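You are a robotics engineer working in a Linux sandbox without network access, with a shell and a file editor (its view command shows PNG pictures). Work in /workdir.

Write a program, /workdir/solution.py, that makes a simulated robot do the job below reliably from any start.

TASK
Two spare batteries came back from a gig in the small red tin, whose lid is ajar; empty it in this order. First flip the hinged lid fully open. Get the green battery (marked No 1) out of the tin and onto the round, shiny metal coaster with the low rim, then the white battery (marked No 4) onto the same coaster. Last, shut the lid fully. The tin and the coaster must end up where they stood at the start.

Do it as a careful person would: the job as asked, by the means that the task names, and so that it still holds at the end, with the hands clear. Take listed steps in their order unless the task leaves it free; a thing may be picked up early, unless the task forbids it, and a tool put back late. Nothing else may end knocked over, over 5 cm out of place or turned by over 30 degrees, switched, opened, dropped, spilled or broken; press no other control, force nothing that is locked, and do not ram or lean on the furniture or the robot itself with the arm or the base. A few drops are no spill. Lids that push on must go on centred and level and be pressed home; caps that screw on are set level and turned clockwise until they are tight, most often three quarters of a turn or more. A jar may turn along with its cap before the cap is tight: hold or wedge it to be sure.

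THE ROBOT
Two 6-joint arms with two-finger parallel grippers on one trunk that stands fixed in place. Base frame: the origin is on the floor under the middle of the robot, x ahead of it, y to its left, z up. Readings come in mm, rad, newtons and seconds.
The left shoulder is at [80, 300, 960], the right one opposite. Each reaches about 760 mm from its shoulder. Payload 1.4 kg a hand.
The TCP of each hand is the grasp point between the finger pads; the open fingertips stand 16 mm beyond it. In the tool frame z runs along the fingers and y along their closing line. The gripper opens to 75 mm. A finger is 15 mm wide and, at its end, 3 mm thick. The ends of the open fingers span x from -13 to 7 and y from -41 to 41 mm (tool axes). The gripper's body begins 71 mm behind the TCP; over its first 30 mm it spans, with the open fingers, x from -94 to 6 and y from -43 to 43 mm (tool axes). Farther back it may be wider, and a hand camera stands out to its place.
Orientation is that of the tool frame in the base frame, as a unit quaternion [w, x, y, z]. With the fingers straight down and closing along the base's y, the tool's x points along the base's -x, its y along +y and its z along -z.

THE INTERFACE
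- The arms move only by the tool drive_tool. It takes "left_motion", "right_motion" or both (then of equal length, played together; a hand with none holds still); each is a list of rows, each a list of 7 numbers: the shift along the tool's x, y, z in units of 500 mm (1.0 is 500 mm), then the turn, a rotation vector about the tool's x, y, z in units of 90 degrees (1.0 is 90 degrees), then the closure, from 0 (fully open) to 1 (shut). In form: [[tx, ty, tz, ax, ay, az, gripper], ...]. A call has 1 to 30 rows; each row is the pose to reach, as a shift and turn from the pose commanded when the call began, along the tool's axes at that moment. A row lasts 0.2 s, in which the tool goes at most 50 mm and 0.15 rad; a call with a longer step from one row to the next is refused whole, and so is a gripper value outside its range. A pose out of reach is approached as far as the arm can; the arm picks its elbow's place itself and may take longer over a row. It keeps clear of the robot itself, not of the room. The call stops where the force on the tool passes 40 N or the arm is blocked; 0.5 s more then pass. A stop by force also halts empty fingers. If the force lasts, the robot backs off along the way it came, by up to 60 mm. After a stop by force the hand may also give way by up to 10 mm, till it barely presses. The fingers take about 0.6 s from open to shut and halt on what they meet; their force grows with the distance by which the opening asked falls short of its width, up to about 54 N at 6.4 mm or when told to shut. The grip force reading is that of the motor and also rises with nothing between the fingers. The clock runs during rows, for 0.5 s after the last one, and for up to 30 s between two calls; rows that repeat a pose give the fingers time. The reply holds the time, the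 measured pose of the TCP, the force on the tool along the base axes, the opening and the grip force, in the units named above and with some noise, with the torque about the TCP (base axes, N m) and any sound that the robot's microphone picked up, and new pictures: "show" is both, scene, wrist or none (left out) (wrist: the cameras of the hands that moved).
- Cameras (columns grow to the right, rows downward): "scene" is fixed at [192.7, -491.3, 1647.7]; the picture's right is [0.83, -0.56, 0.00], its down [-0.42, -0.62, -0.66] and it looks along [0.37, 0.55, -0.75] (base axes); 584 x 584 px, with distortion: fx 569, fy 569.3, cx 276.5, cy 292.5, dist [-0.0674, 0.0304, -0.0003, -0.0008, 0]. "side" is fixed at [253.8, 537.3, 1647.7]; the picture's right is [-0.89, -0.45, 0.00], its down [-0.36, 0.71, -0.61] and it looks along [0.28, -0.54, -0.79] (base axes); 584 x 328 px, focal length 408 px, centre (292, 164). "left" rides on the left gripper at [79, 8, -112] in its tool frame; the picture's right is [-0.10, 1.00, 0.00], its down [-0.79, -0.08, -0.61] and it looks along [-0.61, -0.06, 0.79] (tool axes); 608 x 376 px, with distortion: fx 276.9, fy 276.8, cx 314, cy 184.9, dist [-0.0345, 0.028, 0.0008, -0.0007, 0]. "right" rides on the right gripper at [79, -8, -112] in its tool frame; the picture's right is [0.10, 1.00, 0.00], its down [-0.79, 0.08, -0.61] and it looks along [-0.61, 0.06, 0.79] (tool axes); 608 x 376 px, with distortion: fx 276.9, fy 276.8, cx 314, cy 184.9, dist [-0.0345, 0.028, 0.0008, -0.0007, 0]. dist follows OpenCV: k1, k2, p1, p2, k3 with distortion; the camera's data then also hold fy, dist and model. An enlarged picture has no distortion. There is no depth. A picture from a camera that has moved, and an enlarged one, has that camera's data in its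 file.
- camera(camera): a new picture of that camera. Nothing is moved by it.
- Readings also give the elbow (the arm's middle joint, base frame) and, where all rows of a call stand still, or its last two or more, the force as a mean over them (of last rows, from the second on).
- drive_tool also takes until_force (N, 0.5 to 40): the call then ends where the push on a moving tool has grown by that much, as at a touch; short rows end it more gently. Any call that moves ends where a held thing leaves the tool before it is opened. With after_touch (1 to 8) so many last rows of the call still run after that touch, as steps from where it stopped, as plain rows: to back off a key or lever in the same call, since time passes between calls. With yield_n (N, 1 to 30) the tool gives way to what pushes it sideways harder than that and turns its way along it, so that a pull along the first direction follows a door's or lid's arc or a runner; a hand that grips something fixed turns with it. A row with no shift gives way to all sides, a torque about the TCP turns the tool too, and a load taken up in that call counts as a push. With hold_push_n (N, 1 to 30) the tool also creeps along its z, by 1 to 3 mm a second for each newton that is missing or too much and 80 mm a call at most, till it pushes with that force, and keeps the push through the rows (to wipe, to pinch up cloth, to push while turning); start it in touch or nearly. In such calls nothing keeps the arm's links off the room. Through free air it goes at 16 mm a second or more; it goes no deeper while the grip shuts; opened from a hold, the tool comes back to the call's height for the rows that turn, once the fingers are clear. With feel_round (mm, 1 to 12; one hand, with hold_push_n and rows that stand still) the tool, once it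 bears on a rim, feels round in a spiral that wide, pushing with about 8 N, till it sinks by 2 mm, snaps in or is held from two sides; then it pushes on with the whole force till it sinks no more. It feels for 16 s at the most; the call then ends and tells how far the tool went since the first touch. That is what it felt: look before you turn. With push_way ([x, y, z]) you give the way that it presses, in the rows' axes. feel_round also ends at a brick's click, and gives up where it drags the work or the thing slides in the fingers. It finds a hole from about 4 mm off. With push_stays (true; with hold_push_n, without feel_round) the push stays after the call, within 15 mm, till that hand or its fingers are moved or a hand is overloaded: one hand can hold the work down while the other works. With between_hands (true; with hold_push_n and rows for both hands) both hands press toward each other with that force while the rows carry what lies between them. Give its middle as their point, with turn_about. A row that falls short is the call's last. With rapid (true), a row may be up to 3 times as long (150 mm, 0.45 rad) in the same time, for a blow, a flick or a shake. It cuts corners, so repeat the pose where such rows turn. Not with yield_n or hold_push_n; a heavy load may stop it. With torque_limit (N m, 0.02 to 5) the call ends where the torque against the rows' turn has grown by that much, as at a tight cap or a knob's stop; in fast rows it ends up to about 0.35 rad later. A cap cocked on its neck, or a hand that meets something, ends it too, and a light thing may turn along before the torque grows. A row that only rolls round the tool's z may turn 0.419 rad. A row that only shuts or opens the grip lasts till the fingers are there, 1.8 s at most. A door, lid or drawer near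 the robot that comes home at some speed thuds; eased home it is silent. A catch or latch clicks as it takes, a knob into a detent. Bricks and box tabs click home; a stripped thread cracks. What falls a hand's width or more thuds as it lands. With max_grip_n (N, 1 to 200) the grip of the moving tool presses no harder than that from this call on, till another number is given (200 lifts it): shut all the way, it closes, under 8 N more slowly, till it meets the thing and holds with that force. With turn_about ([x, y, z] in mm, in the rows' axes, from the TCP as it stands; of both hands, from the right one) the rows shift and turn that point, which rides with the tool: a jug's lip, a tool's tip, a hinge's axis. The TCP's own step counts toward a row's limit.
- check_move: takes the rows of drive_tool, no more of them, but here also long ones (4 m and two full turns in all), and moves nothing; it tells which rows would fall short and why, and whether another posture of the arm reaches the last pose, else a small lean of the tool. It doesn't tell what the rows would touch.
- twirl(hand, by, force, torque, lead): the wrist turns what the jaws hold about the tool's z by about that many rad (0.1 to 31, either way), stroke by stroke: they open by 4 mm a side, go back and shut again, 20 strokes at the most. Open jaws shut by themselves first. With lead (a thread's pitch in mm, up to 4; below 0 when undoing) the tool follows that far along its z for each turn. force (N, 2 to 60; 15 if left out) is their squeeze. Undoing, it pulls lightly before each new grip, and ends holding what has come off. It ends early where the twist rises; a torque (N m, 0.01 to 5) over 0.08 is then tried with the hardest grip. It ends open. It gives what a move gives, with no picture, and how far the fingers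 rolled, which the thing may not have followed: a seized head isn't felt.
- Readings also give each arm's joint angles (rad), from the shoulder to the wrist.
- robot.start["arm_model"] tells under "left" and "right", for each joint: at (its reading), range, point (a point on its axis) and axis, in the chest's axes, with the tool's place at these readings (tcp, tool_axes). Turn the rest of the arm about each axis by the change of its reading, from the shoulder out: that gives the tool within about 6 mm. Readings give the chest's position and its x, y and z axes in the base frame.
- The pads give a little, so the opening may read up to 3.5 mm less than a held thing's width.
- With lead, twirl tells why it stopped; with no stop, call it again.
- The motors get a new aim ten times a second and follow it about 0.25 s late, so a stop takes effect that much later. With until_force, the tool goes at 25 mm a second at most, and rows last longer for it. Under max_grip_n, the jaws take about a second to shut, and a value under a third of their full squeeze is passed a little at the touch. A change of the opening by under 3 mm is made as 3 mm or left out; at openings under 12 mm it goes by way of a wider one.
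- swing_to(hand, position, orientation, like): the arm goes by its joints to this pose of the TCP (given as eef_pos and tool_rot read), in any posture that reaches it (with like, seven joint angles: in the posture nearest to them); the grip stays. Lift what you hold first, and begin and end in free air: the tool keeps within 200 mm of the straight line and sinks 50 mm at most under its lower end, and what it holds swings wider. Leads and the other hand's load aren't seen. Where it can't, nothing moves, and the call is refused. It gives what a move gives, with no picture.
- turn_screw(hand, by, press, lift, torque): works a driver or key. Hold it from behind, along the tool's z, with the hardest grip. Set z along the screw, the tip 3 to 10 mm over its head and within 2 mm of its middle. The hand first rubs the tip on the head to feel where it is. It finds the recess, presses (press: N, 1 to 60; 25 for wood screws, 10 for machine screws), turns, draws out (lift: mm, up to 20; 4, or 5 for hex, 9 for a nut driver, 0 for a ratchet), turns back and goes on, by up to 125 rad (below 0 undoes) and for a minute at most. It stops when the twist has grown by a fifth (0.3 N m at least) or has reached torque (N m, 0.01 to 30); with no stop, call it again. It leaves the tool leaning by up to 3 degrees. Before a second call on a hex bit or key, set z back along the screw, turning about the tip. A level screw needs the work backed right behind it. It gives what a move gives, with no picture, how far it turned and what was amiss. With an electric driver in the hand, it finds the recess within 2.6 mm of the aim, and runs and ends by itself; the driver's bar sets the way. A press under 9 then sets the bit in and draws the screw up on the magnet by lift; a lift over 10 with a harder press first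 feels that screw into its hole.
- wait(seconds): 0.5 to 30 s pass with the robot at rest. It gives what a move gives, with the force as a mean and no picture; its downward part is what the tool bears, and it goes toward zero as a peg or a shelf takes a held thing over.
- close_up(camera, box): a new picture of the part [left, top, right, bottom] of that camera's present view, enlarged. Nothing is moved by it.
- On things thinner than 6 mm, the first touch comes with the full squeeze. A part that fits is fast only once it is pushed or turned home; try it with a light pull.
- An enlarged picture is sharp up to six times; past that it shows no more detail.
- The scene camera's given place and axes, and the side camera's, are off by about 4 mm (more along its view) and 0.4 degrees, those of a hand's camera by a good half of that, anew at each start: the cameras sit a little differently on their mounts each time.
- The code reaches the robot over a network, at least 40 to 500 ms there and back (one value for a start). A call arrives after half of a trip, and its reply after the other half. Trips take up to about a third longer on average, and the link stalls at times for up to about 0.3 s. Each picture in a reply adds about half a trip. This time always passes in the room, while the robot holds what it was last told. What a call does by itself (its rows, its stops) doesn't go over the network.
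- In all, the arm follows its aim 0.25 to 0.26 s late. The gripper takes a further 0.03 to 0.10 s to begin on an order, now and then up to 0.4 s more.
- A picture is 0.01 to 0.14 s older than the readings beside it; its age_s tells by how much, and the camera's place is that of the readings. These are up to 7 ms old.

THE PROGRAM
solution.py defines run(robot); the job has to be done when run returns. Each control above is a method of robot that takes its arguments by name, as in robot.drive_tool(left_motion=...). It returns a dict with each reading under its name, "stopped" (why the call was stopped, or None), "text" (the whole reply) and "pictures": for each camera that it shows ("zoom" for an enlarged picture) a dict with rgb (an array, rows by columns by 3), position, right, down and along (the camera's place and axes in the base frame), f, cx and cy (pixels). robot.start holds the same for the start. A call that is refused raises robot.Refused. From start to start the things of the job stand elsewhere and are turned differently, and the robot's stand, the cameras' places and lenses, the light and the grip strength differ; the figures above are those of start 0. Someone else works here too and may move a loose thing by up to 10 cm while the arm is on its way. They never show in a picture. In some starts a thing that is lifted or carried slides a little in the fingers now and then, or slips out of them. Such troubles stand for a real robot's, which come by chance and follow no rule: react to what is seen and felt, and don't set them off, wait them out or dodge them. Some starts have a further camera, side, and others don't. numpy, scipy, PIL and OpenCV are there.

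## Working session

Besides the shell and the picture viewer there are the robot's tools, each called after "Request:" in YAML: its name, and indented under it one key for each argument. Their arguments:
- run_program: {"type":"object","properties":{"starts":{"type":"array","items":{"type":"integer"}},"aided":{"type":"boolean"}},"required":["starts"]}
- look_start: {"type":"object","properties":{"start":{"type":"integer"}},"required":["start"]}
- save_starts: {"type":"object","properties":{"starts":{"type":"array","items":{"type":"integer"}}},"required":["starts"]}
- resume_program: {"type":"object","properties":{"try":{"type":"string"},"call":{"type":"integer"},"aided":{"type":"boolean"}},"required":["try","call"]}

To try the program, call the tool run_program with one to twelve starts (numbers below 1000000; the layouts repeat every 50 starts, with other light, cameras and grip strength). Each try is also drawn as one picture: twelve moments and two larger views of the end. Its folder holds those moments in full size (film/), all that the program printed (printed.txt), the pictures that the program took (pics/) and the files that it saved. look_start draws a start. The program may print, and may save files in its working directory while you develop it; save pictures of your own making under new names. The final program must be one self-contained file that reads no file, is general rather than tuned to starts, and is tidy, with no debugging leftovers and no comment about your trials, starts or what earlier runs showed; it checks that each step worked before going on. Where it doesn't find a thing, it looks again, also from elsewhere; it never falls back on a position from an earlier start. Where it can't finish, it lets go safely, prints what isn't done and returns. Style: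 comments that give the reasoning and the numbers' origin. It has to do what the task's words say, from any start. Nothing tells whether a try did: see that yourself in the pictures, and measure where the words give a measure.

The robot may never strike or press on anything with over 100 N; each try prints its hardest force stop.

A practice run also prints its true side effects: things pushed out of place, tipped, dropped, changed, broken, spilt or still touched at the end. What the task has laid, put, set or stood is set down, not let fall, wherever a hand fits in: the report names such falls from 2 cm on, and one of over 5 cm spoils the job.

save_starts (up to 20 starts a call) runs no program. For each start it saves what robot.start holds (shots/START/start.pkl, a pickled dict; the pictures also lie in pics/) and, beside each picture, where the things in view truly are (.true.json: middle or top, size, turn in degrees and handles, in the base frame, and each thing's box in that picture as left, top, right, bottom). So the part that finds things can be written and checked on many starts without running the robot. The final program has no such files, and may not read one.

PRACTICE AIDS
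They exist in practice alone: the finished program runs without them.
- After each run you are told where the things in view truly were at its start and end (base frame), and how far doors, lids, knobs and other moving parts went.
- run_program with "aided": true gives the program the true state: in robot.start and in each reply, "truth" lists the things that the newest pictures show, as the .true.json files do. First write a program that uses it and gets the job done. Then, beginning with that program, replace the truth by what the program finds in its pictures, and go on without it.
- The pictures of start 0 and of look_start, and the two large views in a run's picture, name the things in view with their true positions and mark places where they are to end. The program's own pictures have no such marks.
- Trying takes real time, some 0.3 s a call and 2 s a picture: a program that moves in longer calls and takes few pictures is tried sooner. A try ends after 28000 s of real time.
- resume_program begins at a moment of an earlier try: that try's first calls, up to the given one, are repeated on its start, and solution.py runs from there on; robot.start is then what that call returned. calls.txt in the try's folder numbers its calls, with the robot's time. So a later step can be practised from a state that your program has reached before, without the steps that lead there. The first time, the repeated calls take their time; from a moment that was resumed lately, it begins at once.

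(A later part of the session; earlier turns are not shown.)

```bash
cd /workdir/dev; ls; wc -l p*.py; cat p1.py
```

```text
base.py
cal1.pkl
cal1.py
cal2.py
cal3.py
dbg.py
e1.py
e2.py
e3.py
e4.py
film.py
fing.pkl
fing.py
grid.py
lib1.py
mk.sh
off.py
old
p1.py
p2.py
p3.py
p4.py
p5.py
r1.py
r2.py
reach.py
show.sh
t_b.py
t_b2.py
t_c.py
t_carry.py
t_find.py
t_fr.py
t_kin.py
t_pert.py
t_plan.py
t_r.py
t_t.py
t_tv.py
t_v.py
tile.py
trk.py
  379 p1.py
  399 p2.py
  326 p3.py
   97 p4.py
  389 p5.py
 1590 total
"""Empty the pick tin: open its lid, lay both batteries on the coaster, shut the lid.

The arms' readings are off by up to 2 cm and 6 degrees, far more than the 6 mm between
the two batteries. So the program keeps one Kalman estimate of the things' places and of
the arms' errors, and corrects it with every picture by fitting the outlines of the tin
and the coaster, whose sizes are known. Every pose is picked from a grid of candidates by
reach and by clearance. Lengths are in mm and angles in rad unless stated otherwise.
"""
import contextlib
import copy
import itertools

import cv2
import numpy as np
from scipy.spatial.transform import Rotation

deg = np.radians
inv = np.linalg.inv
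UP = np.array([0.0, 0.0, 1.0])


class Mishap(Exception):
    """Something did not go as planned; the step looks again and starts over."""


class Failed(Exception):
    """A step of the job could not be done."""


# ------------------------------------------------------------------------------ geometry
# All of these take single values or stacks of them.

def norm(v):
    return np.linalg.norm(v, axis=-1)


def unit(v):
    return np.asarray(v) / (norm(v)[..., None] + 1e-12)


def turn(axis, angle):
    """Rotation about axis 0 (x), 1 (y) or 2 (z)."""
    i, j = (axis + 1) % 3, (axis + 2) % 3
    R = np.zeros(np.shape(angle) + (3, 3))
    R[..., axis, axis] = 1
    R[..., i, i] = R[..., j, j] = np.cos(angle)
    R[..., j, i], R[..., i, j] = np.sin(angle), -np.sin(angle)
    return R


def from_rotvec(v):
    return Rotation.from_rotvec(v).as_matrix()


def to_rotvec(R):
    return Rotation.from_matrix(R).as_rotvec()


def pose(R, p):
    T = np.zeros(np.broadcast_shapes(R.shape[:-2], np.shape(p)[:-1]) + (4, 4))
    T[..., :3, :3], T[..., :3, 3], T[..., 3, 3] = R, p, 1
    return T


def carry(T, points):
    """The points (n x 3) moved by the pose T."""
    return points @ np.swapaxes(T[..., :3, :3], -1, -2) + T[..., None, :3, 3]


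def shifted(T, by):
    return pose(T[..., :3, :3], T[..., :3, 3] + by)


def nudge(six, about):
    """A small shift and turn about a point, as a pose."""
    R = from_rotvec(six[3:])
    return pose(R, six[:3] + about - R @ about)


def grid(*axes):
    """All combinations of the values, one array for each argument."""
    return [a.ravel() for a in np.meshgrid(*axes, indexing="ij")]


def corners(low, high):
    return np.array(list(itertools.product(*zip(low, high))), float)


def attitude(heading, lean, roll=0.0):
    """Fingers down, leaned out toward a heading, then rolled about their own axis."""
    return turn(2, heading) @ turn(1, np.pi - lean) @ turn(2, roll)


# ---------------------------------------------------------------------------- the robot
# Link sizes and joint ranges as robot.start["arm_model"] gives them. The six joints are
# counted as: heading, shoulder, elbow, wrist pitch, wrist sideways, roll.

SIDE = {"left": 1.0, "right": -1.0}
UPPER_ARM, FOREARM, WRIST_LINK, SHOULDER_OUT = 264.0, 252.2, 74.1, 20.0
ELBOW_STRAIGHT = 0.24
WRIST_TO_TCP = np.array([44.0, 0.0, 166.2])
# 0.05 rad inside the ranges, and the elbow 0.2 rad (3 mm) short of straight, where it would flip.
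JOINT_LOW = np.array([-1.5, -1.0, ELBOW_STRAIGHT + 0.2, -1.48, -1.48, -2.0])
JOINT_HIGH = np.array([1.5, 1.6, 3.0, 1.48, 1.48, 2.0])
FULL_WIDTH = 75.0


def arm_base(hand):
    return np.array([60.0, 300.0 * SIDE[hand], 960.0])


def forward(hand, q):
    heading, shoulder, elbow, pitch, sideways, roll = np.moveaxis(q, -1, 0)
    fore, wrist = shoulder + elbow - ELBOW_STRAIGHT, shoulder + elbow + pitch
    links = ((UPPER_ARM, shoulder), (FOREARM, fore), (WRIST_LINK, wrist))
    out = SHOULDER_OUT + sum(length * np.sin(a) for length, a in links)
    up = sum(length * np.cos(a) for length, a in links)
    centre = np.stack([out * np.cos(heading), out * np.sin(heading), up], -1)
    R = turn(2, heading) @ turn(1, wrist) @ turn(0, -sideways) @ turn(2, roll)
    return pose(R, arm_base(hand) + centre + R @ WRIST_TO_TCP)


def joints(hand, T):
    """Joint angles for a tool pose; beyond reach the elbow comes out straight."""
    R = T[..., :3, :3]
    x, y, z = np.moveaxis(T[..., :3, 3] - R @ WRIST_TO_TCP - arm_base(hand), -1, 0)
    heading = np.arctan2(y, x)
    S = turn(2, -heading) @ R
    wrist = np.arctan2(S[..., 0, 2], S[..., 2, 2]) % (2 * np.pi)
    sideways = np.arcsin(np.clip(S[..., 1, 2], -1, 1))
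    roll = np.arctan2(S[..., 1, 0], S[..., 1, 1])
    out = np.hypot(x, y) - SHOULDER_OUT - WRIST_LINK * np.sin(wrist)
    up = z - WRIST_LINK * np.cos(wrist)
    span, slope = np.hypot(out, up), np.arctan2(out, up)

    def angle_at(near, far):
        return np.arccos(np.clip((near**2 + span**2 - far**2) / (2 * near * span), -1, 1))

    shoulder = slope - angle_at(UPPER_ARM, FOREARM)
    elbow = slope + angle_at(FOREARM, UPPER_ARM) - shoulder + ELBOW_STRAIGHT
    return np.stack([heading, shoulder, elbow, wrist - shoulder - elbow, sideways, roll], -1)


def camera_mount(hand):
    """A hand camera's nominal pose in the tool frame (columns: right, down, along)."""
    along = unit([-0.61, -0.0595 * SIDE[hand], 0.79])
    right = unit(np.cross(along, UP))
    return pose(np.stack([right, np.cross(along, right), along], 1), [79.4, 7.8 * SIDE[hand], -112.6])


# A finger's shape in the tool frame, measured in side and front pictures of the gripper:
# its edge toward the camera is straight, the other edge flares, and it thickens from 3 mm.
FINGER_Z = np.array([-64.0, -58, -50, -37, -27, -12, 3, 16])
FINGER_FLARE = np.array([-94.0, -94, -75, -52, -44, -32, -19, -7])
FINGER_THICK = np.array([21.0, 21, 21, 17, 13, 7.5, 5, 3])
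FINGER_EDGE = 6.5
FINGERTIP = np.array([0.0, 0.0, 16.0])
BODY = np.array([[-94.0, -43, -92], [8, 43, -62]])
# The wrist motors and the camera's cube as (centre, radius) balls.
BALLS = [(np.array([-44.0, 0, z]), 32.0) for z in (-115, -155, -195, -235)]
CAMERA_BALL = 17.0
# The body and camera sit 60 to 150 mm behind the tips, where a degree or two of error
# shows, so they count as this much bigger than they are.
BULK_MARGIN = 4.0


def finger_slices(width):
    """Corners of the fingers' cross-sections: finger x slice x 4 x 3."""
    return np.array([[[(x, side * (width / 2 + y), z) for x in (flare, FINGER_EDGE) for y in (0, thick)]
                      for z, flare, thick in zip(FINGER_Z, FINGER_FLARE, FINGER_THICK)]
                     for side in (-1, 1)])


def hand_balls(hand):
    mount = camera_mount(hand)
    cube = mount[:3, 3] - 11 * mount[:3, 2]
    stalk = [(np.array([x, 0, -125.0]), 8.0) for x in (0, 20, 40, 60)]
    return BALLS + stalk + [(cube, CAMERA_BALL)]


def with_radius(points, radius):
    """Points as balls (x, y, z, radius)."""
    return np.column_stack([points, np.full(len(points), radius)])


def finger_outline(width):
    return with_radius(finger_slices(width).reshape(-1, 3), 0.0)


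def bulk_outline(hand):
    """Balls that bound the hand behind its fingers, to test it against the desk."""
    balls = [(*centre, radius + BULK_MARGIN) for centre, radius in hand_balls(hand)]
    return np.vstack([with_radius(corners(*BODY), BULK_MARGIN), balls])


def hand_distance(hand, width, points):
    """Distance of points (tool frame) from the hand; below zero inside it."""
    def solid(*faces):
        outside = np.sqrt(sum(np.maximum(f, 0)**2 for f in faces))
        return outside + np.minimum(np.maximum.reduce(faces), 0)

    x, y, z = np.moveaxis(points, -1, 0)
    gap = np.abs(y) - width / 2
    # 0.76 and 0.95 are the cosines of the flare's and the back's slopes.
    finger = solid(np.maximum(x - FINGER_EDGE, 0.76 * (np.interp(z, FINGER_Z, FINGER_FLARE) - x)),
                   np.maximum(-gap, 0.95 * (gap - np.interp(z, FINGER_Z, FINGER_THICK))),
                   np.maximum(z - FINGER_Z[-1], FINGER_Z[0] - z))
    bulk = solid(*(np.maximum(low - v, v - high) for v, low, high in zip((x, y, z), *BODY)))
    for (cx, cy, cz), radius in hand_balls(hand):
        bulk = np.minimum(bulk, np.sqrt((x - cx)**2 + (y - cy)**2 + (z - cz)**2) - radius)
    return np.minimum(finger, bulk - BULK_MARGIN)


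# --------------------------------------------------------------------------- the things
# Sizes as fitted to close-ups from many sides. The tin's frame: origin under its middle,
# x along the hinge, y toward the hinge. The lid's frame: the same when shut, but with its
# origin on the hinge.

TIN_BOX = np.array([[-45.0, -30, 0], [45, 30, 19.4]])
TIN_FLOOR = 2.0
HINGE = np.array([0.0, 32, 21])
LID_BOXES = np.array([[[-47.4, -64.3, -0.6], [47.4, 0.5, 0.7]],      # plate
                      [[-47.4, -64.3, -7.1], [47.4, -63.3, 0.7]],    # front skirt
                      [[-11.6, -68.8, -1.0], [11.6, -63.3, 0.5]]])   # thumb tab
LID_AJAR, LID_OPEN = deg(30), deg(114)    # the hinge's stop is at 115 degrees
# What lies on the coaster rests level with its rim, which therefore stops nothing from rolling off.
COASTER_RADIUS, COASTER_TOP = 43.0, 8.0
CELL_RADIUS, CELL_HALF = 7.0, 25.0        # an AA battery
DESK_HEIGHT = 933.0                       # only the first guess: the estimate refines it


def lid_frame(angle):
    return pose(turn(0, -np.asarray(angle)), HINGE)


def circle(radius, z, count):
    a = np.arange(count) * 2 * np.pi / count
    return np.stack([radius * np.cos(a), radius * np.sin(a), np.full(count, z)], 1)


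def box_edges(box, step):
    """Points along a box's twelve edges, and each one's edge direction."""
    points, directions = [], []
    for axis, size in enumerate(box[1] - box[0]):
        count = int(size / step)
        for others, k in itertools.product(itertools.product((0, 1), repeat=2), range(count)):
            points.append(box[0] + np.insert(np.array(others, float), axis, (k + 0.5) / count) * (box[1] - box[0]))
            directions.append(np.eye(3)[axis])
    return np.array(points), np.array(directions)


class Battery:
    """A battery's middle and axis, in the base frame or (when held) in the tool frame."""

    def __init__(self, centre, axis):
        self.centre, self.axis = centre, axis

    def moved(self, T):
        return Battery(T[:3, :3] @ self.centre + T[:3, 3], T[:3, :3] @ self.axis)

    def frame(self):
        """For a battery that lies flat: x along it, z up."""
        return pose(turn(2, np.arctan2(self.axis[1], self.axis[0])), self.centre)

    def balls(self):
        # Balls out to 4 mm from the ends cover the square shoulders well enough.
        along = np.linspace(4 - CELL_HALF, CELL_HALF - 4, 11)[:, None]
        return with_radius(self.centre + along * self.axis, CELL_RADIUS)

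    def hull(self):
        side = unit(np.cross(self.axis, [0.1, 0.1, 1]))
        axes = np.array([side, np.cross(self.axis, side), self.axis])
        return self.centre + np.vstack([circle(CELL_RADIUS, end, 8) for end in (-CELL_HALF, CELL_HALF)]) @ axes

    def distance(self, points):
        along = np.clip((points - self.centre) @ self.axis, 4 - CELL_HALF, CELL_HALF - 4)
        return norm(points - self.centre - along[..., None] * self.axis) - CELL_RADIUS


# ------------------------------------------------------------------------- the estimate
# One state vector: for each arm six joint offsets and a shift and turn of its base; for
# each fixed camera a shift and turn; the tin's x, y, yaw and lid angle; the coaster's x, y;
# the desk's height.

ERRORS = {"left": np.arange(0, 12), "right": np.arange(12, 24),
          "scene": np.arange(24, 30), "side": np.arange(30, 36)}
TIN, YAW, LID, COASTER, DESK = np.arange(36, 38), 38, 39, np.arange(40, 42), 42
# Spreads as found by comparing readings with pictures; the wrist joints err most.
ARM_SPREAD = np.r_[deg([0.5, 0.5, 0.7, 2.5, 1.5, 2.0]), [4.0] * 3, deg([0.4] * 3)]
CAMERA_SPREAD = np.r_[[4.0] * 3, deg([0.4] * 3)]
# Backlash and flexing, which change from one posture to the next.
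ARM_DRIFT = np.r_[deg([0.15, 0.1, 0.1, 0.2, 0.2, 0.2]), [0.5] * 3, [0.0] * 3]


def tin_frame(x):
    return pose(turn(2, x[YAW]), np.r_[x[TIN], x[DESK]])


def coaster_centre(x):
    return np.r_[x[COASTER], x[DESK]]


def frame_of(x, place):
    """The frame that whatever lies in the tin, on the coaster or on the mat moves along with."""
    if place == "tin":
        return tin_frame(x)
    return pose(np.eye(3), coaster_centre(x) if place == "coaster" else x[DESK] * UP)


def in_tin(x, points):
    return (np.abs((points[..., :2] - x[TIN]) @ turn(2, x[YAW])[:2, :2]) < TIN_BOX[1, :2]).all(-1)


def on_coaster(x, points):
    return norm(points[..., :2] - x[COASTER]) < COASTER_RADIUS


def place_of(x, point):
    return "tin" if in_tin(x, point) else "coaster" if on_coaster(x, point) else "mat"


def floor_under(x, points):
    return x[DESK] + TIN_FLOOR * in_tin(x, points) + COASTER_TOP * on_coaster(x, points)


def true_pose(x, hand, q):
    """Where the tool really is when the joints read q."""
    error = x[ERRORS[hand]]
    return nudge(error[6:], arm_base(hand)) @ forward(hand, q + error[:6])


def linearised(function, x, active):
    """A function's value at the state x, and its slopes along the active parts of the state."""
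    value = function(x)
    J = np.zeros((len(value), len(x)))
    for i in active:
        J[:, i] = (function(x + 1e-5 * (np.arange(len(x)) == i)) - value) / 1e-5
    return value, J


class Estimate:
    """The state x with its covariance P. Methods return a new estimate."""

    def __init__(self, x, P):
        self.x, self.P = x, P

    @staticmethod
    def initial():
        spread = np.r_[ARM_SPREAD, ARM_SPREAD, CAMERA_SPREAD, CAMERA_SPREAD, 100, 100, 1, 1, 100, 100, 8]
        return Estimate(np.zeros(len(spread)), np.diag(spread**2)).with_values([LID, DESK], [LID_AJAR, DESK_HEIGHT])

    def loosened(self, index, spread):
        P = self.P.copy()
        P[index, index] += np.square(spread)
        return Estimate(self.x, P)

    def with_values(self, index, values):
        x = self.x.copy()
        x[index] = values
        return Estimate(x, self.P)

    def surprise(self, later):
        """By how many standard deviations, all told, a later estimate differs from this one."""
        change = later.x - self.x
        return np.sqrt(change @ np.linalg.solve(self.P, change))

    def updated(self, misfit, around, active, noise, weight=1.0, cutoff=np.inf):
        """Kalman update that drives misfit(x) to zero, linearised at the state `around`.

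        Misfits beyond the cutoff lose weight (Cauchy), so stray edges do little harm.
        """
        r, J = linearised(misfit, around, active)
        x, prior = around, inv(self.P)
        for k in range(6):
            w = weight / noise**2 / (1 + ((r + J @ (x - around)) * (2 + k) / cutoff)**2)
            P = inv(prior + J.T @ (J * w[:, None]))
            x = self.x - P @ J.T @ (w * (r + J @ (self.x - around)))
        return Estimate(x, (P + P.T) / 2)
```

```bash
cd /workdir/dev; cat p4.py; cat p5.py
```

```text
# ------------------------------------------------------------------------------ one arm

# How far friction keeps each moving joint behind its command, as fitted to the readings.
PLAY = deg([0.17, 0.75, 0.4, 0.2, 0.4, 0.25])
FAST, CARRYING, SLOW = 30.0, 15.0, 5.0      # mm a row: in free air, with a battery, and near things


class Arm:
    """Moves one arm through joint readings, keeping track of the pose it was told to take."""

    def __init__(self, robot, hand):
        self.robot, self.hand = robot, hand
        self.mount = camera_mount(hand)
        self.closure, self.held = 0.0, None
        self.raised = self.calibrated = False
        self.read(robot.start)
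        self.command = self.reading
        # Parked over the place where it starts, which is known to be free, and 130 mm above the desk.
        place = self.reading[:3, 3]
        self.home = joints(hand, pose(attitude(bearing(hand, place), deg(25)), [place[0] + 30, place[1], 1060]))

    def read(self, reply):
        R = Rotation.from_quat(np.roll(reply[self.hand + "_tool_rot"], -1)).as_matrix()
        self.reading = pose(R, np.array(reply[self.hand + "_eef_pos"]))
        self.q, self.width = joints(self.hand, self.reading), reply[self.hand + "_width"]

    def play(self, commands, **options):
        """Run one row for each commanded pose. Returns why the arm stopped early, if it did."""
        for first in range(0, len(commands), 25):       # 25 rows stay under half a turn
            part = np.array(commands[first:first + 25])
            steps = inv(self.command) @ part
            rows = np.column_stack([steps[:, :3, 3] / 500, to_rotvec(steps[:, :3, :3]) / (np.pi / 2),
                                    np.full(len(part), self.closure)])
            reply = self.robot.drive_tool(**{self.hand + "_motion": rows.tolist()}, **options)
            self.read(reply)
            self.command = self.reading if reply["stopped"] else part[-1]      # a stop resets it
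            if reply["stopped"]:
                return reply["stopped"]
        return None

    def anchor(self):
        """Rows only ever shift the last command; an absolute move makes it known exactly."""
        quaternion = np.roll(Rotation.from_matrix(self.command[:3, :3]).as_quat(), 1)
        self.read(self.robot.swing_to(hand=self.hand, position=self.command[:3, 3].tolist(),
                                      orientation=quaternion.tolist()))

    def follow(self, via, step):
        """Go through the via points, leading each joint by as much as friction holds it back."""
        told = joints(self.hand, self.command)
        lead = np.clip(told - self.q, -deg(1.5), deg(1.5))
        path, last = [told], self.q
        for q in fill_in(self.hand, [self.q, *via], step):
            # A joint at rest keeps the lead that was measured; one that moves takes up its play.
            lead = lead + np.minimum(np.abs(q - last) / PLAY, 1) * (np.sign(q - last) * PLAY - lead)
            # Asked for more than the joints can do, the arm would lose track of its command.
            path.append(np.clip(q + lead, JOINT_LOW - 0.04, JOINT_HIGH + 0.04))
            last = q
        path = [told, *fill_in(self.hand, path, 1.4 * step)]
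        # Ease into the end, so that the arm has come to rest when it is read.
        ending = [path[-1] + rest * (path[-2] - path[-1]) for rest in (0.4, 0.1, 0, 0)]
        stopped = self.play(forward(self.hand, np.array(path[1:-1] + ending)))
        if stopped:
            raise Mishap(f"the {self.hand} arm {stopped}")

    def miss(self, q):
        """What is still lacking from the tool's place to that of the readings q."""
        return forward(self.hand, q)[:3, 3] - self.reading[:3, 3]

    def settle(self, q, height_tolerance):
        """Correct to 1.2 mm sideways. The shoulder sticks and slips, so height can't be had as exactly."""
        for _ in range(3):
            if norm(self.miss(q) / [1.2, 1.2, height_tolerance]) > 1:
                self.follow([q], SLOW)

    def sink_to(self, q):
        """Come down on a pose. Aiming 4 mm deeper makes sure of the touch and presses with about 2 N."""
        self.follow([lifted(self.hand, q, -4.0)], SLOW)
        if self.miss(q)[2] < -8:        # on top of a battery or a wall it would stay 12 mm or more too high
            raise Mishap(f"the {self.hand} hand came down on something")

    def holds_battery(self):
        """The pads give by up to 3.5 mm."""
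        return self.closure == 1 and 2 * CELL_RADIUS - 4 < self.width < 2 * CELL_RADIUS + 1.5

    def set_opening(self, width, **options):
        self.closure = 1 - width / FULL_WIDTH
        self.play([self.command] * 2, **options)

    def rise_to_home(self):
        """The hands may start below the desk's edge, so straight up comes first."""
        start = self.command
        heights = np.arange(0, 1000 - start[2, 3], 20.0)
        self.play([shifted(start, height * UP) for height in heights])
        self.raised = True
        self.follow([self.home], FAST)
        self.anchor()

# ------------------------------------------------------------------------------ the job

THINGS = {"tin": (TIN, tin_candidates), "coaster": (COASTER, coaster_candidates)}
LID_FORCE, BATTERY_FORCE = 10, 30           # N; a battery weighs 0.25 N and its can is steel
ATTEMPTS = 12                               # for each step; a relay and its check alone take three


class Job:
    def __init__(self, robot):
        self.robot = robot
        self.arms = {hand: Arm(robot, hand) for hand in SIDE}
        self.active = self.arms["left"]         # the arm that moved last
        self.fixed_cameras = [camera for camera in ("scene", "side") if camera in robot.start["pictures"]]
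        self.estimate = Estimate.initial()
        self.batteries = {}                     # those that are known to lie somewhere, by colour
        self.lid_guesses = [LID_AJAR]
        self.eye, self.shunned = None, []       # where the last look was taken from, and those that didn't help
        self.load = None                        # the colour in hand, its grip, and the grip for the coaster

    @property
    def x(self):
        return self.estimate.x

    def obstacles(self):
        return obstacles(self.x, self.batteries.values())

    def others(self, colour):
        return [battery for other, battery in self.batteries.items() if other != colour]

    def middle(self, thing):
        return np.r_[self.x[TIN], self.x[DESK] + 25] if thing == "tin" else coaster_centre(self.x) + COASTER_TOP * UP

    # ---- moving

    def take_over(self, arm):
        """Only one arm is over the desk at a time. On its first call it rises and checks its camera."""
        if arm is not self.active:
            self.park(self.active)
        self.active = arm
        if not arm.raised:
            views = [self.view(arm.hand, self.robot.start["pictures"][arm.hand])]
            arm.rise_to_home()
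            arm.mount = calibrate_mount(arm.hand, views + [self.picture(arm.hand)])

    def travel(self, arm, q, room=15.0):
        via = plan_route(self.x, arm.hand, arm.q, q, max(arm.width, 0), self.obstacles(), arm.held, room)
        arm.follow(via[1:], CARRYING if arm.held else FAST)

    def park(self, arm):
        if arm.raised and norm(arm.miss(arm.home)) > 25:
            self.travel(arm, arm.home, 25.0)

    def home_in(self, arm, place, relative, rise=0.0):
        """Take the hand to `rise` mm over a pose given in a place's frame, and correct it by sight.

        Returns the joint readings for the pose itself.
        """
        def goal():
            return joints_for(self.x, arm.hand, frame_of(self.x, place) @ relative)

        self.travel(arm, lifted(arm.hand, goal(), rise), 12.0 if arm.held else 15.0)
        for _ in range(3):
            # From this low the coaster's rim is a thin ellipse, half of it hidden: less of it has to fit.
            if place in THINGS and not self.confirm(place, arm.hand, 0.55 if place == "tin" else 0.45):
                raise Mishap(f"the {place} is not where it was")
            q = lifted(arm.hand, goal(), rise)
            off = norm(arm.miss(q)[:2])
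            arm.settle(q, 8.0 if rise else 3.0)
            if off < 2.5:
                break
        return goal()

    # ---- looking

    def view(self, camera, picture):
        if camera in self.fixed_cameras:
            given = pose(np.stack([picture[axis] for axis in ("right", "down", "along")], 1), picture["position"])
            return View(camera, picture, lambda x: nudge(x[ERRORS[camera]], given[:3, 3]) @ given)
        arm = self.arms[camera]
        q, mount = arm.q, arm.mount
        view = View(camera, picture, lambda x: true_pose(x, camera, q) @ mount)
        parts = [*finger_slices(arm.width).reshape(2, -1, 3), corners(*BODY)] + ([arm.held.hull()] if arm.held else [])
        return view.without(carry(inv(mount), part) for part in parts)

    def picture(self, camera):
        return self.view(camera, self.robot.camera(camera=camera)["pictures"][camera])

    def close_up(self, camera, point, radius):
        """An enlarged picture of what lies within the radius of a point."""
        whole = self.view(camera, self.robot.start["pictures"][camera])      # only for its geometry
        size = np.array(whole.free.shape[::-1])
        half = size * np.clip(radius * whole.scale(self.x, point) / size[1], 1 / 12, 1 / 2)
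        centre = np.clip(whole.project(self.x, point[None])[0], half, size - half)
        box = [int(edge) for edge in (*(centre - half), *(centre + half))]
        return self.view(camera, self.robot.close_up(camera=camera, box=box)["pictures"]["zoom"])

    def fit(self, thing, view, prior, any_yaw=False):
        if view.camera in SIDE:
            prior = prior.loosened(ERRORS[view.camera], ARM_DRIFT)
        if thing == "coaster":
            hulls = [carry(inv(view.place(self.x)), battery.hull()) for battery in self.batteries.values()]
            fitted, quality = fit_coaster(view.without(hulls), prior)
        else:
            yaws = prior.x[YAW] + deg(np.arange(0, 360, 15) if any_yaw else [0])
            fitted, quality = fit_tin(view, prior, yaws, self.lid_guesses)
        return fitted, quality, prior.surprise(fitted)

    def adopt(self, fitted):
        """Take over a new estimate; the batteries go along with what they lie on."""
        for colour, battery in self.batteries.items():
            place = place_of(self.x, battery.centre)
            self.batteries[colour] = battery.moved(frame_of(fitted.x, place) @ inv(frame_of(self.x, place)))
        self.estimate = fitted

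    def confirm(self, thing, camera, least=0.7):
        """Refine the estimate with a close-up and return it. None if the thing is not where it was."""
        view = self.close_up(camera, self.middle(thing), 75)
        fitted, quality, surprise = self.fit(thing, view, self.estimate)
        if quality < least or surprise > 6:
            return None
        self.adopt(fitted)
        if thing == "tin":
            self.lid_guesses = [self.x[LID]]
        return view

    def overviews(self):
        """Sets of pictures to search in: first those to be had without moving, then the hands' from over the desk."""
        yield map(self.picture, self.fixed_cameras + [self.active.hand] * self.active.raised)
        for ahead, hand in itertools.product((540, 660), SIDE):
            self.go_look(self.arms[hand], np.array([ahead, 60 * SIDE[hand], self.x[DESK]]), 110)
            yield [self.picture(hand)]

    def search(self, thing):
        """Find a thing with no regard to where it was."""
        index, candidates = THINGS[thing]
        unknown = self.estimate.loosened(index, [100, 100])
        if thing == "tin":
            unknown = unknown.loosened([YAW, LID], [1, 1])
        for views in self.overviews():
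            best = None, 0.72                   # other round things fit the coaster's rim by up to 0.7
            for view, place in ((view, place) for view in views for _, place in candidates(view, self.x)):
                close = self.close_up(view.camera, np.r_[place, self.x[DESK] + 15], 90)
                fit = self.fit(thing, close, unknown.with_values(index, place), any_yaw=True)
                best = max(best, fit, key=lambda fit: fit[1])
                if best[1] > 0.9:
                    break
            if best[0]:
                return self.adopt(best[0])
        raise Mishap(f"the {thing} was not found")

    def go_look(self, arm, target, room):
        self.take_over(arm)
        cost, T = plan_look(self.x, arm.hand, arm.q, target, self.obstacles(), room, self.shunned)
        if np.isfinite(cost):
            if not arm.held:
                arm.closure = 0.0
            self.travel(arm, joints_for(self.x, arm.hand, T), room)
            self.eye = (T @ arm.mount)[:3, 3]

    def inspect(self, thing, arm):
        """Measure a thing with a hand's camera and return the picture. If it isn't there, search for it."""
        if not arm.calibrated and thing == "coaster":
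            self.inspect("tin", arm)            # its outline tells far more than a circle does
        # Till the arm's error is known, the hand may be 25 mm from where it seems to be.
        self.go_look(arm, self.middle(thing), 20 if arm.calibrated else 45)
        view = self.confirm(thing, arm.hand)
        if not view:
            self.search(thing)
            raise Mishap(f"the {thing} was not seen where it was expected")
        arm.calibrated = True
        return view

    def spot(self, colour, view, place, around, radius):
        """Whether the picture shows the battery lying at this place. What is known of it is set right."""
        known = self.batteries.get(colour)
        battery, score = find_battery(view, self.x, colour, around, radius, known.axis if known else None)
        if score > LEAST_SCORE[colour] and place_of(self.x, battery.centre) == place:
            self.batteries[colour] = battery
            return True
        if known and place_of(self.x, known.centre) == place:
            del self.batteries[colour]
        return False

    def examine(self, thing, arm):
        """Measure the tin or the coaster and the batteries that lie there."""
        view = self.inspect(thing, arm)
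        for colour in PAINT:
            if colour not in self.batteries or place_of(self.x, self.batteries[colour].centre) == thing:
                self.spot(colour, view, thing, self.middle(thing), 35)

    def spot_on_mat(self, colour, arm, around):
        self.go_look(arm, around, 30)
        for thing in THINGS:                    # whichever is in sight tells where the camera is
            self.confirm(thing, arm.hand)
        return self.spot(colour, self.close_up(arm.hand, around, 80), "mat", around, 55)

    def locate(self, colour, arm):
        """Measure a battery with a hand's camera: where it should be, else wherever it has got to."""
        expected = place_of(self.x, self.batteries[colour].centre) if colour in self.batteries else "tin"
        if expected == "mat" and self.spot_on_mat(colour, arm, self.batteries[colour].centre):
            return
        for thing in sorted(THINGS, key=lambda thing: thing != expected):
            self.examine(thing, arm)
            if colour in self.batteries:
                return
        between = np.r_[(self.x[TIN] + self.x[COASTER]) / 2, self.x[DESK]]
        for view in itertools.chain.from_iterable(self.overviews()):
            if view.camera in self.fixed_cameras:
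                view = self.close_up(view.camera, between, 220)
            if self.spot(colour, view, "mat", between, 220) and self.spot_on_mat(colour, arm, self.batteries[colour].centre):
                return
        raise Mishap(f"the {colour} battery was not found")

    def survey(self):
        for thing in THINGS:
            self.search(thing)
            for camera in self.fixed_cameras:
                self.confirm(thing, camera)
        return True

    # ---- the lid

    def swing_lid(self, goal):
        """True once the lid is seen within 2 degrees of the goal angle; otherwise it gets a push toward it."""
        arm = self.active
        if abs(self.x[LID] - goal) > deg(2):
            arm = self.arms[min(SIDE, key=lambda hand: plan_stroke(self.x, hand, self.batteries.values(), goal)[0])]
        self.inspect("tin", arm)
        if abs(self.x[LID] - goal) < deg(2):
            return True
        cost, path = plan_stroke(self.x, arm.hand, self.batteries.values(), goal)
        if not np.isfinite(cost):
            raise Mishap("there is no way to push the lid")
        path, opening = inv(tin_frame(self.x)) @ path, goal > self.x[LID]
        arm.set_opening(0.0, max_grip_n=LID_FORCE)
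        self.home_in(arm, "tin", path[0])
        path, outward = tin_frame(self.x) @ path, (tin_frame(self.x) @ lid_frame(goal))[:3, 2]
        via = joints_for(self.x, arm.hand, path)
        # Unseen, the fingertip is good to about 3 mm: opening stops 5 mm short, shutting presses 3 mm further.
        end = joints_for(self.x, arm.hand, shifted(path[-5], (-5 if opening else -3) * outward))
        self.lid_guesses = np.linspace(self.x[LID], goal, 5)
        self.estimate = self.estimate.loosened([*TIN, YAW, LID], [3, 3, deg(3), 1])
        arm.follow(via[1:4], SLOW)
        arm.settle(via[3], 3.0)
        arm.follow([*via[4:-5], end], SLOW)
        self.estimate = self.estimate.with_values(LID, goal)
        if opening:
            self.ease_lid(arm, goal, outward)
        arm.follow(via[-4:] + arm.q - via[-5], SLOW)
        return False

    def ease_lid(self, arm, goal, outward):
        """The last degrees go by sight: at the stop under 1 N, too little to feel, tips the tin, and the batteries roll."""
        for _ in range(6):
            if not self.confirm("tin", arm.hand, 0.55) or self.x[LID] > goal - deg(0.7):
                return
            # The tip is 44 mm or more from the hinge, so this push can't be too long.
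            T = shifted(true_pose(self.x, arm.hand, arm.q), 38 * (goal - self.x[LID]) * outward)
            self.estimate = self.estimate.loosened([*TIN, LID], [0.5, 0.5, deg(5)])
            arm.follow([joints_for(self.x, arm.hand, T)], SLOW)

    # ---- the batteries

    def move_battery(self, colour):
        """True once the battery is seen lying on the coaster; otherwise it is brought one leg nearer."""
        if self.load:
            self.examine("coaster", self.active)        # laying it down went wrong
        else:
            self.locate(colour, self.active)
            battery = self.batteries[colour]
            # Planned places are up to 29 mm from the coaster's middle; beyond 33 mm it may tip or roll off.
            if norm(battery.centre[:2] - self.x[COASTER]) < 33:
                return True
            if in_tin(self.x, battery.centre) and self.x[LID] < LID_OPEN - deg(10):
                self.swing_lid(LID_OPEN)
                return False
            grip, taker = plan_carry(self.x, battery, self.others(colour))
            # The hand that does it has to see both ends of the way itself.
            self.examine("coaster", self.arms[grip.hand])
            self.locate(colour, self.arms[grip.hand])
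            self.pick(colour, grip, taker)
        self.lay()
        return False

    def pick(self, colour, grip, taker):
        arm, battery = self.arms[grip.hand], self.batteries[colour]
        cost, T, width = plan_pick(self.x, grip, battery, self.others(colour))
        if not np.isfinite(cost):
            raise Mishap(f"there is no way to take the {colour} battery")
        place = place_of(self.x, battery.centre)
        self.take_over(arm)
        arm.set_opening(width)
        q = self.home_in(arm, place, inv(frame_of(self.x, place)) @ T, HOVER)
        arm.sink_to(q)
        arm.set_opening(0.0, max_grip_n=BATTERY_FORCE)
        self.jog(place)
        if not arm.holds_battery():
            closed_to = arm.width
            arm.set_opening(width)
            raise Mishap(f"the fingers closed to {closed_to:.0f} mm instead of on the {colour} battery")
        cap_ahead = np.sign(grip.battery.moved(T).axis @ battery.axis)
        arm.held, self.load = Battery(grip.battery.centre, cap_ahead * grip.battery.axis), (colour, grip, taker)
        del self.batteries[colour]
        arm.follow([lifted(arm.hand, q, HOVER)], SLOW)

    def lay(self, giving_up=False):
        """Lay the battery in hand on the coaster or, where its grip doesn't suit that, on the mat."""
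        colour, grip, taker = self.load
        arm, others, T = self.arms[grip.hand], self.others(colour), None
        if grip is taker and not giving_up:
            _, T = plan_release(self.x, grip, *coaster_spots(self.x, arm.hand, others), others)
        if T is None:
            _, T = plan_release(self.x, grip, *relay_spots(self.x, taker, others), others)
        if T is None:
            raise Mishap(f"there is no way to lay the {colour} battery down")
        place = place_of(self.x, arm.held.moved(T).centre)
        self.take_over(arm)
        q = self.home_in(arm, place, inv(frame_of(self.x, place)) @ T, HOVER)
        if not arm.holds_battery():
            raise Mishap(f"the {colour} battery slipped out of the fingers")
        arm.sink_to(q)
        arm.set_opening(RELEASE_WIDTH)
        self.robot.wait(seconds=1.0)            # for the battery to come to rest between the fingers
        self.batteries[colour] = arm.held.moved(true_pose(self.x, arm.hand, q))
        arm.held = self.load = None
        self.jog(place)
        arm.follow([lifted(arm.hand, q, HOVER)], SLOW)

    def jog(self, place):
        """The tin and the coaster are light: fingers at work on them shift them by a mm or two."""
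        if place == "tin":
            self.estimate = self.estimate.loosened([*TIN, YAW], [2, 2, deg(2)])
        elif place == "coaster":
            self.estimate = self.estimate.loosened(COASTER, [2, 2])

    # ---- when things go wrong

    def back_off(self):
        for arm in self.arms.values():
            if arm.held and not arm.holds_battery():
                arm.held = self.load = None
        arm = self.active
        if arm.raised and true_pose(self.x, arm.hand, arm.q)[2, 3] < self.x[DESK] + 60:
            arm.follow([lifted(arm.hand, arm.q, 25.0)], SLOW)

    def repeat(self, step):
        """Run a step, which looks before it acts, till it sees that it is done."""
        for _ in range(ATTEMPTS):
            try:
                if step():
                    return
            except Mishap as mishap:
                print("Trying again:", mishap)
                self.shunned += [self.eye] * (self.eye is not None)
                with contextlib.suppress(Mishap):
                    self.back_off()
        raise Failed("it went wrong too often")

    def leave(self):
        """True once nothing is in a hand and the hands are clear of the desk."""
        if self.load:
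            self.lay(giving_up=True)
        self.park(self.active)
        return True


def run(robot):
    job = Job(robot)

    def both_on_coaster():
        return job.move_battery("white") and job.move_battery("green")

    steps = [("find the tin and the coaster", job.survey),
             ("open the lid", lambda: job.swing_lid(LID_OPEN)),
             ("lay the green battery on the coaster", lambda: job.move_battery("green")),
             ("lay the white battery on the coaster", both_on_coaster),
             ("shut the lid", lambda: job.swing_lid(0.0)),
             ("see that both batteries still lie on the coaster", both_on_coaster)]
    try:
        while steps:
            job.repeat(steps[0][1])
            print("Done:", steps.pop(0)[0])
    except (Failed, robot.Refused) as reason:
        print(f"Stopped, as {reason}. Not done:", "; ".join(name for name, _ in steps))
    try:
        job.repeat(job.leave)
    except (Failed, robot.Refused) as reason:
        print(f"Not done: taking the hands clear, as {reason}.")
```

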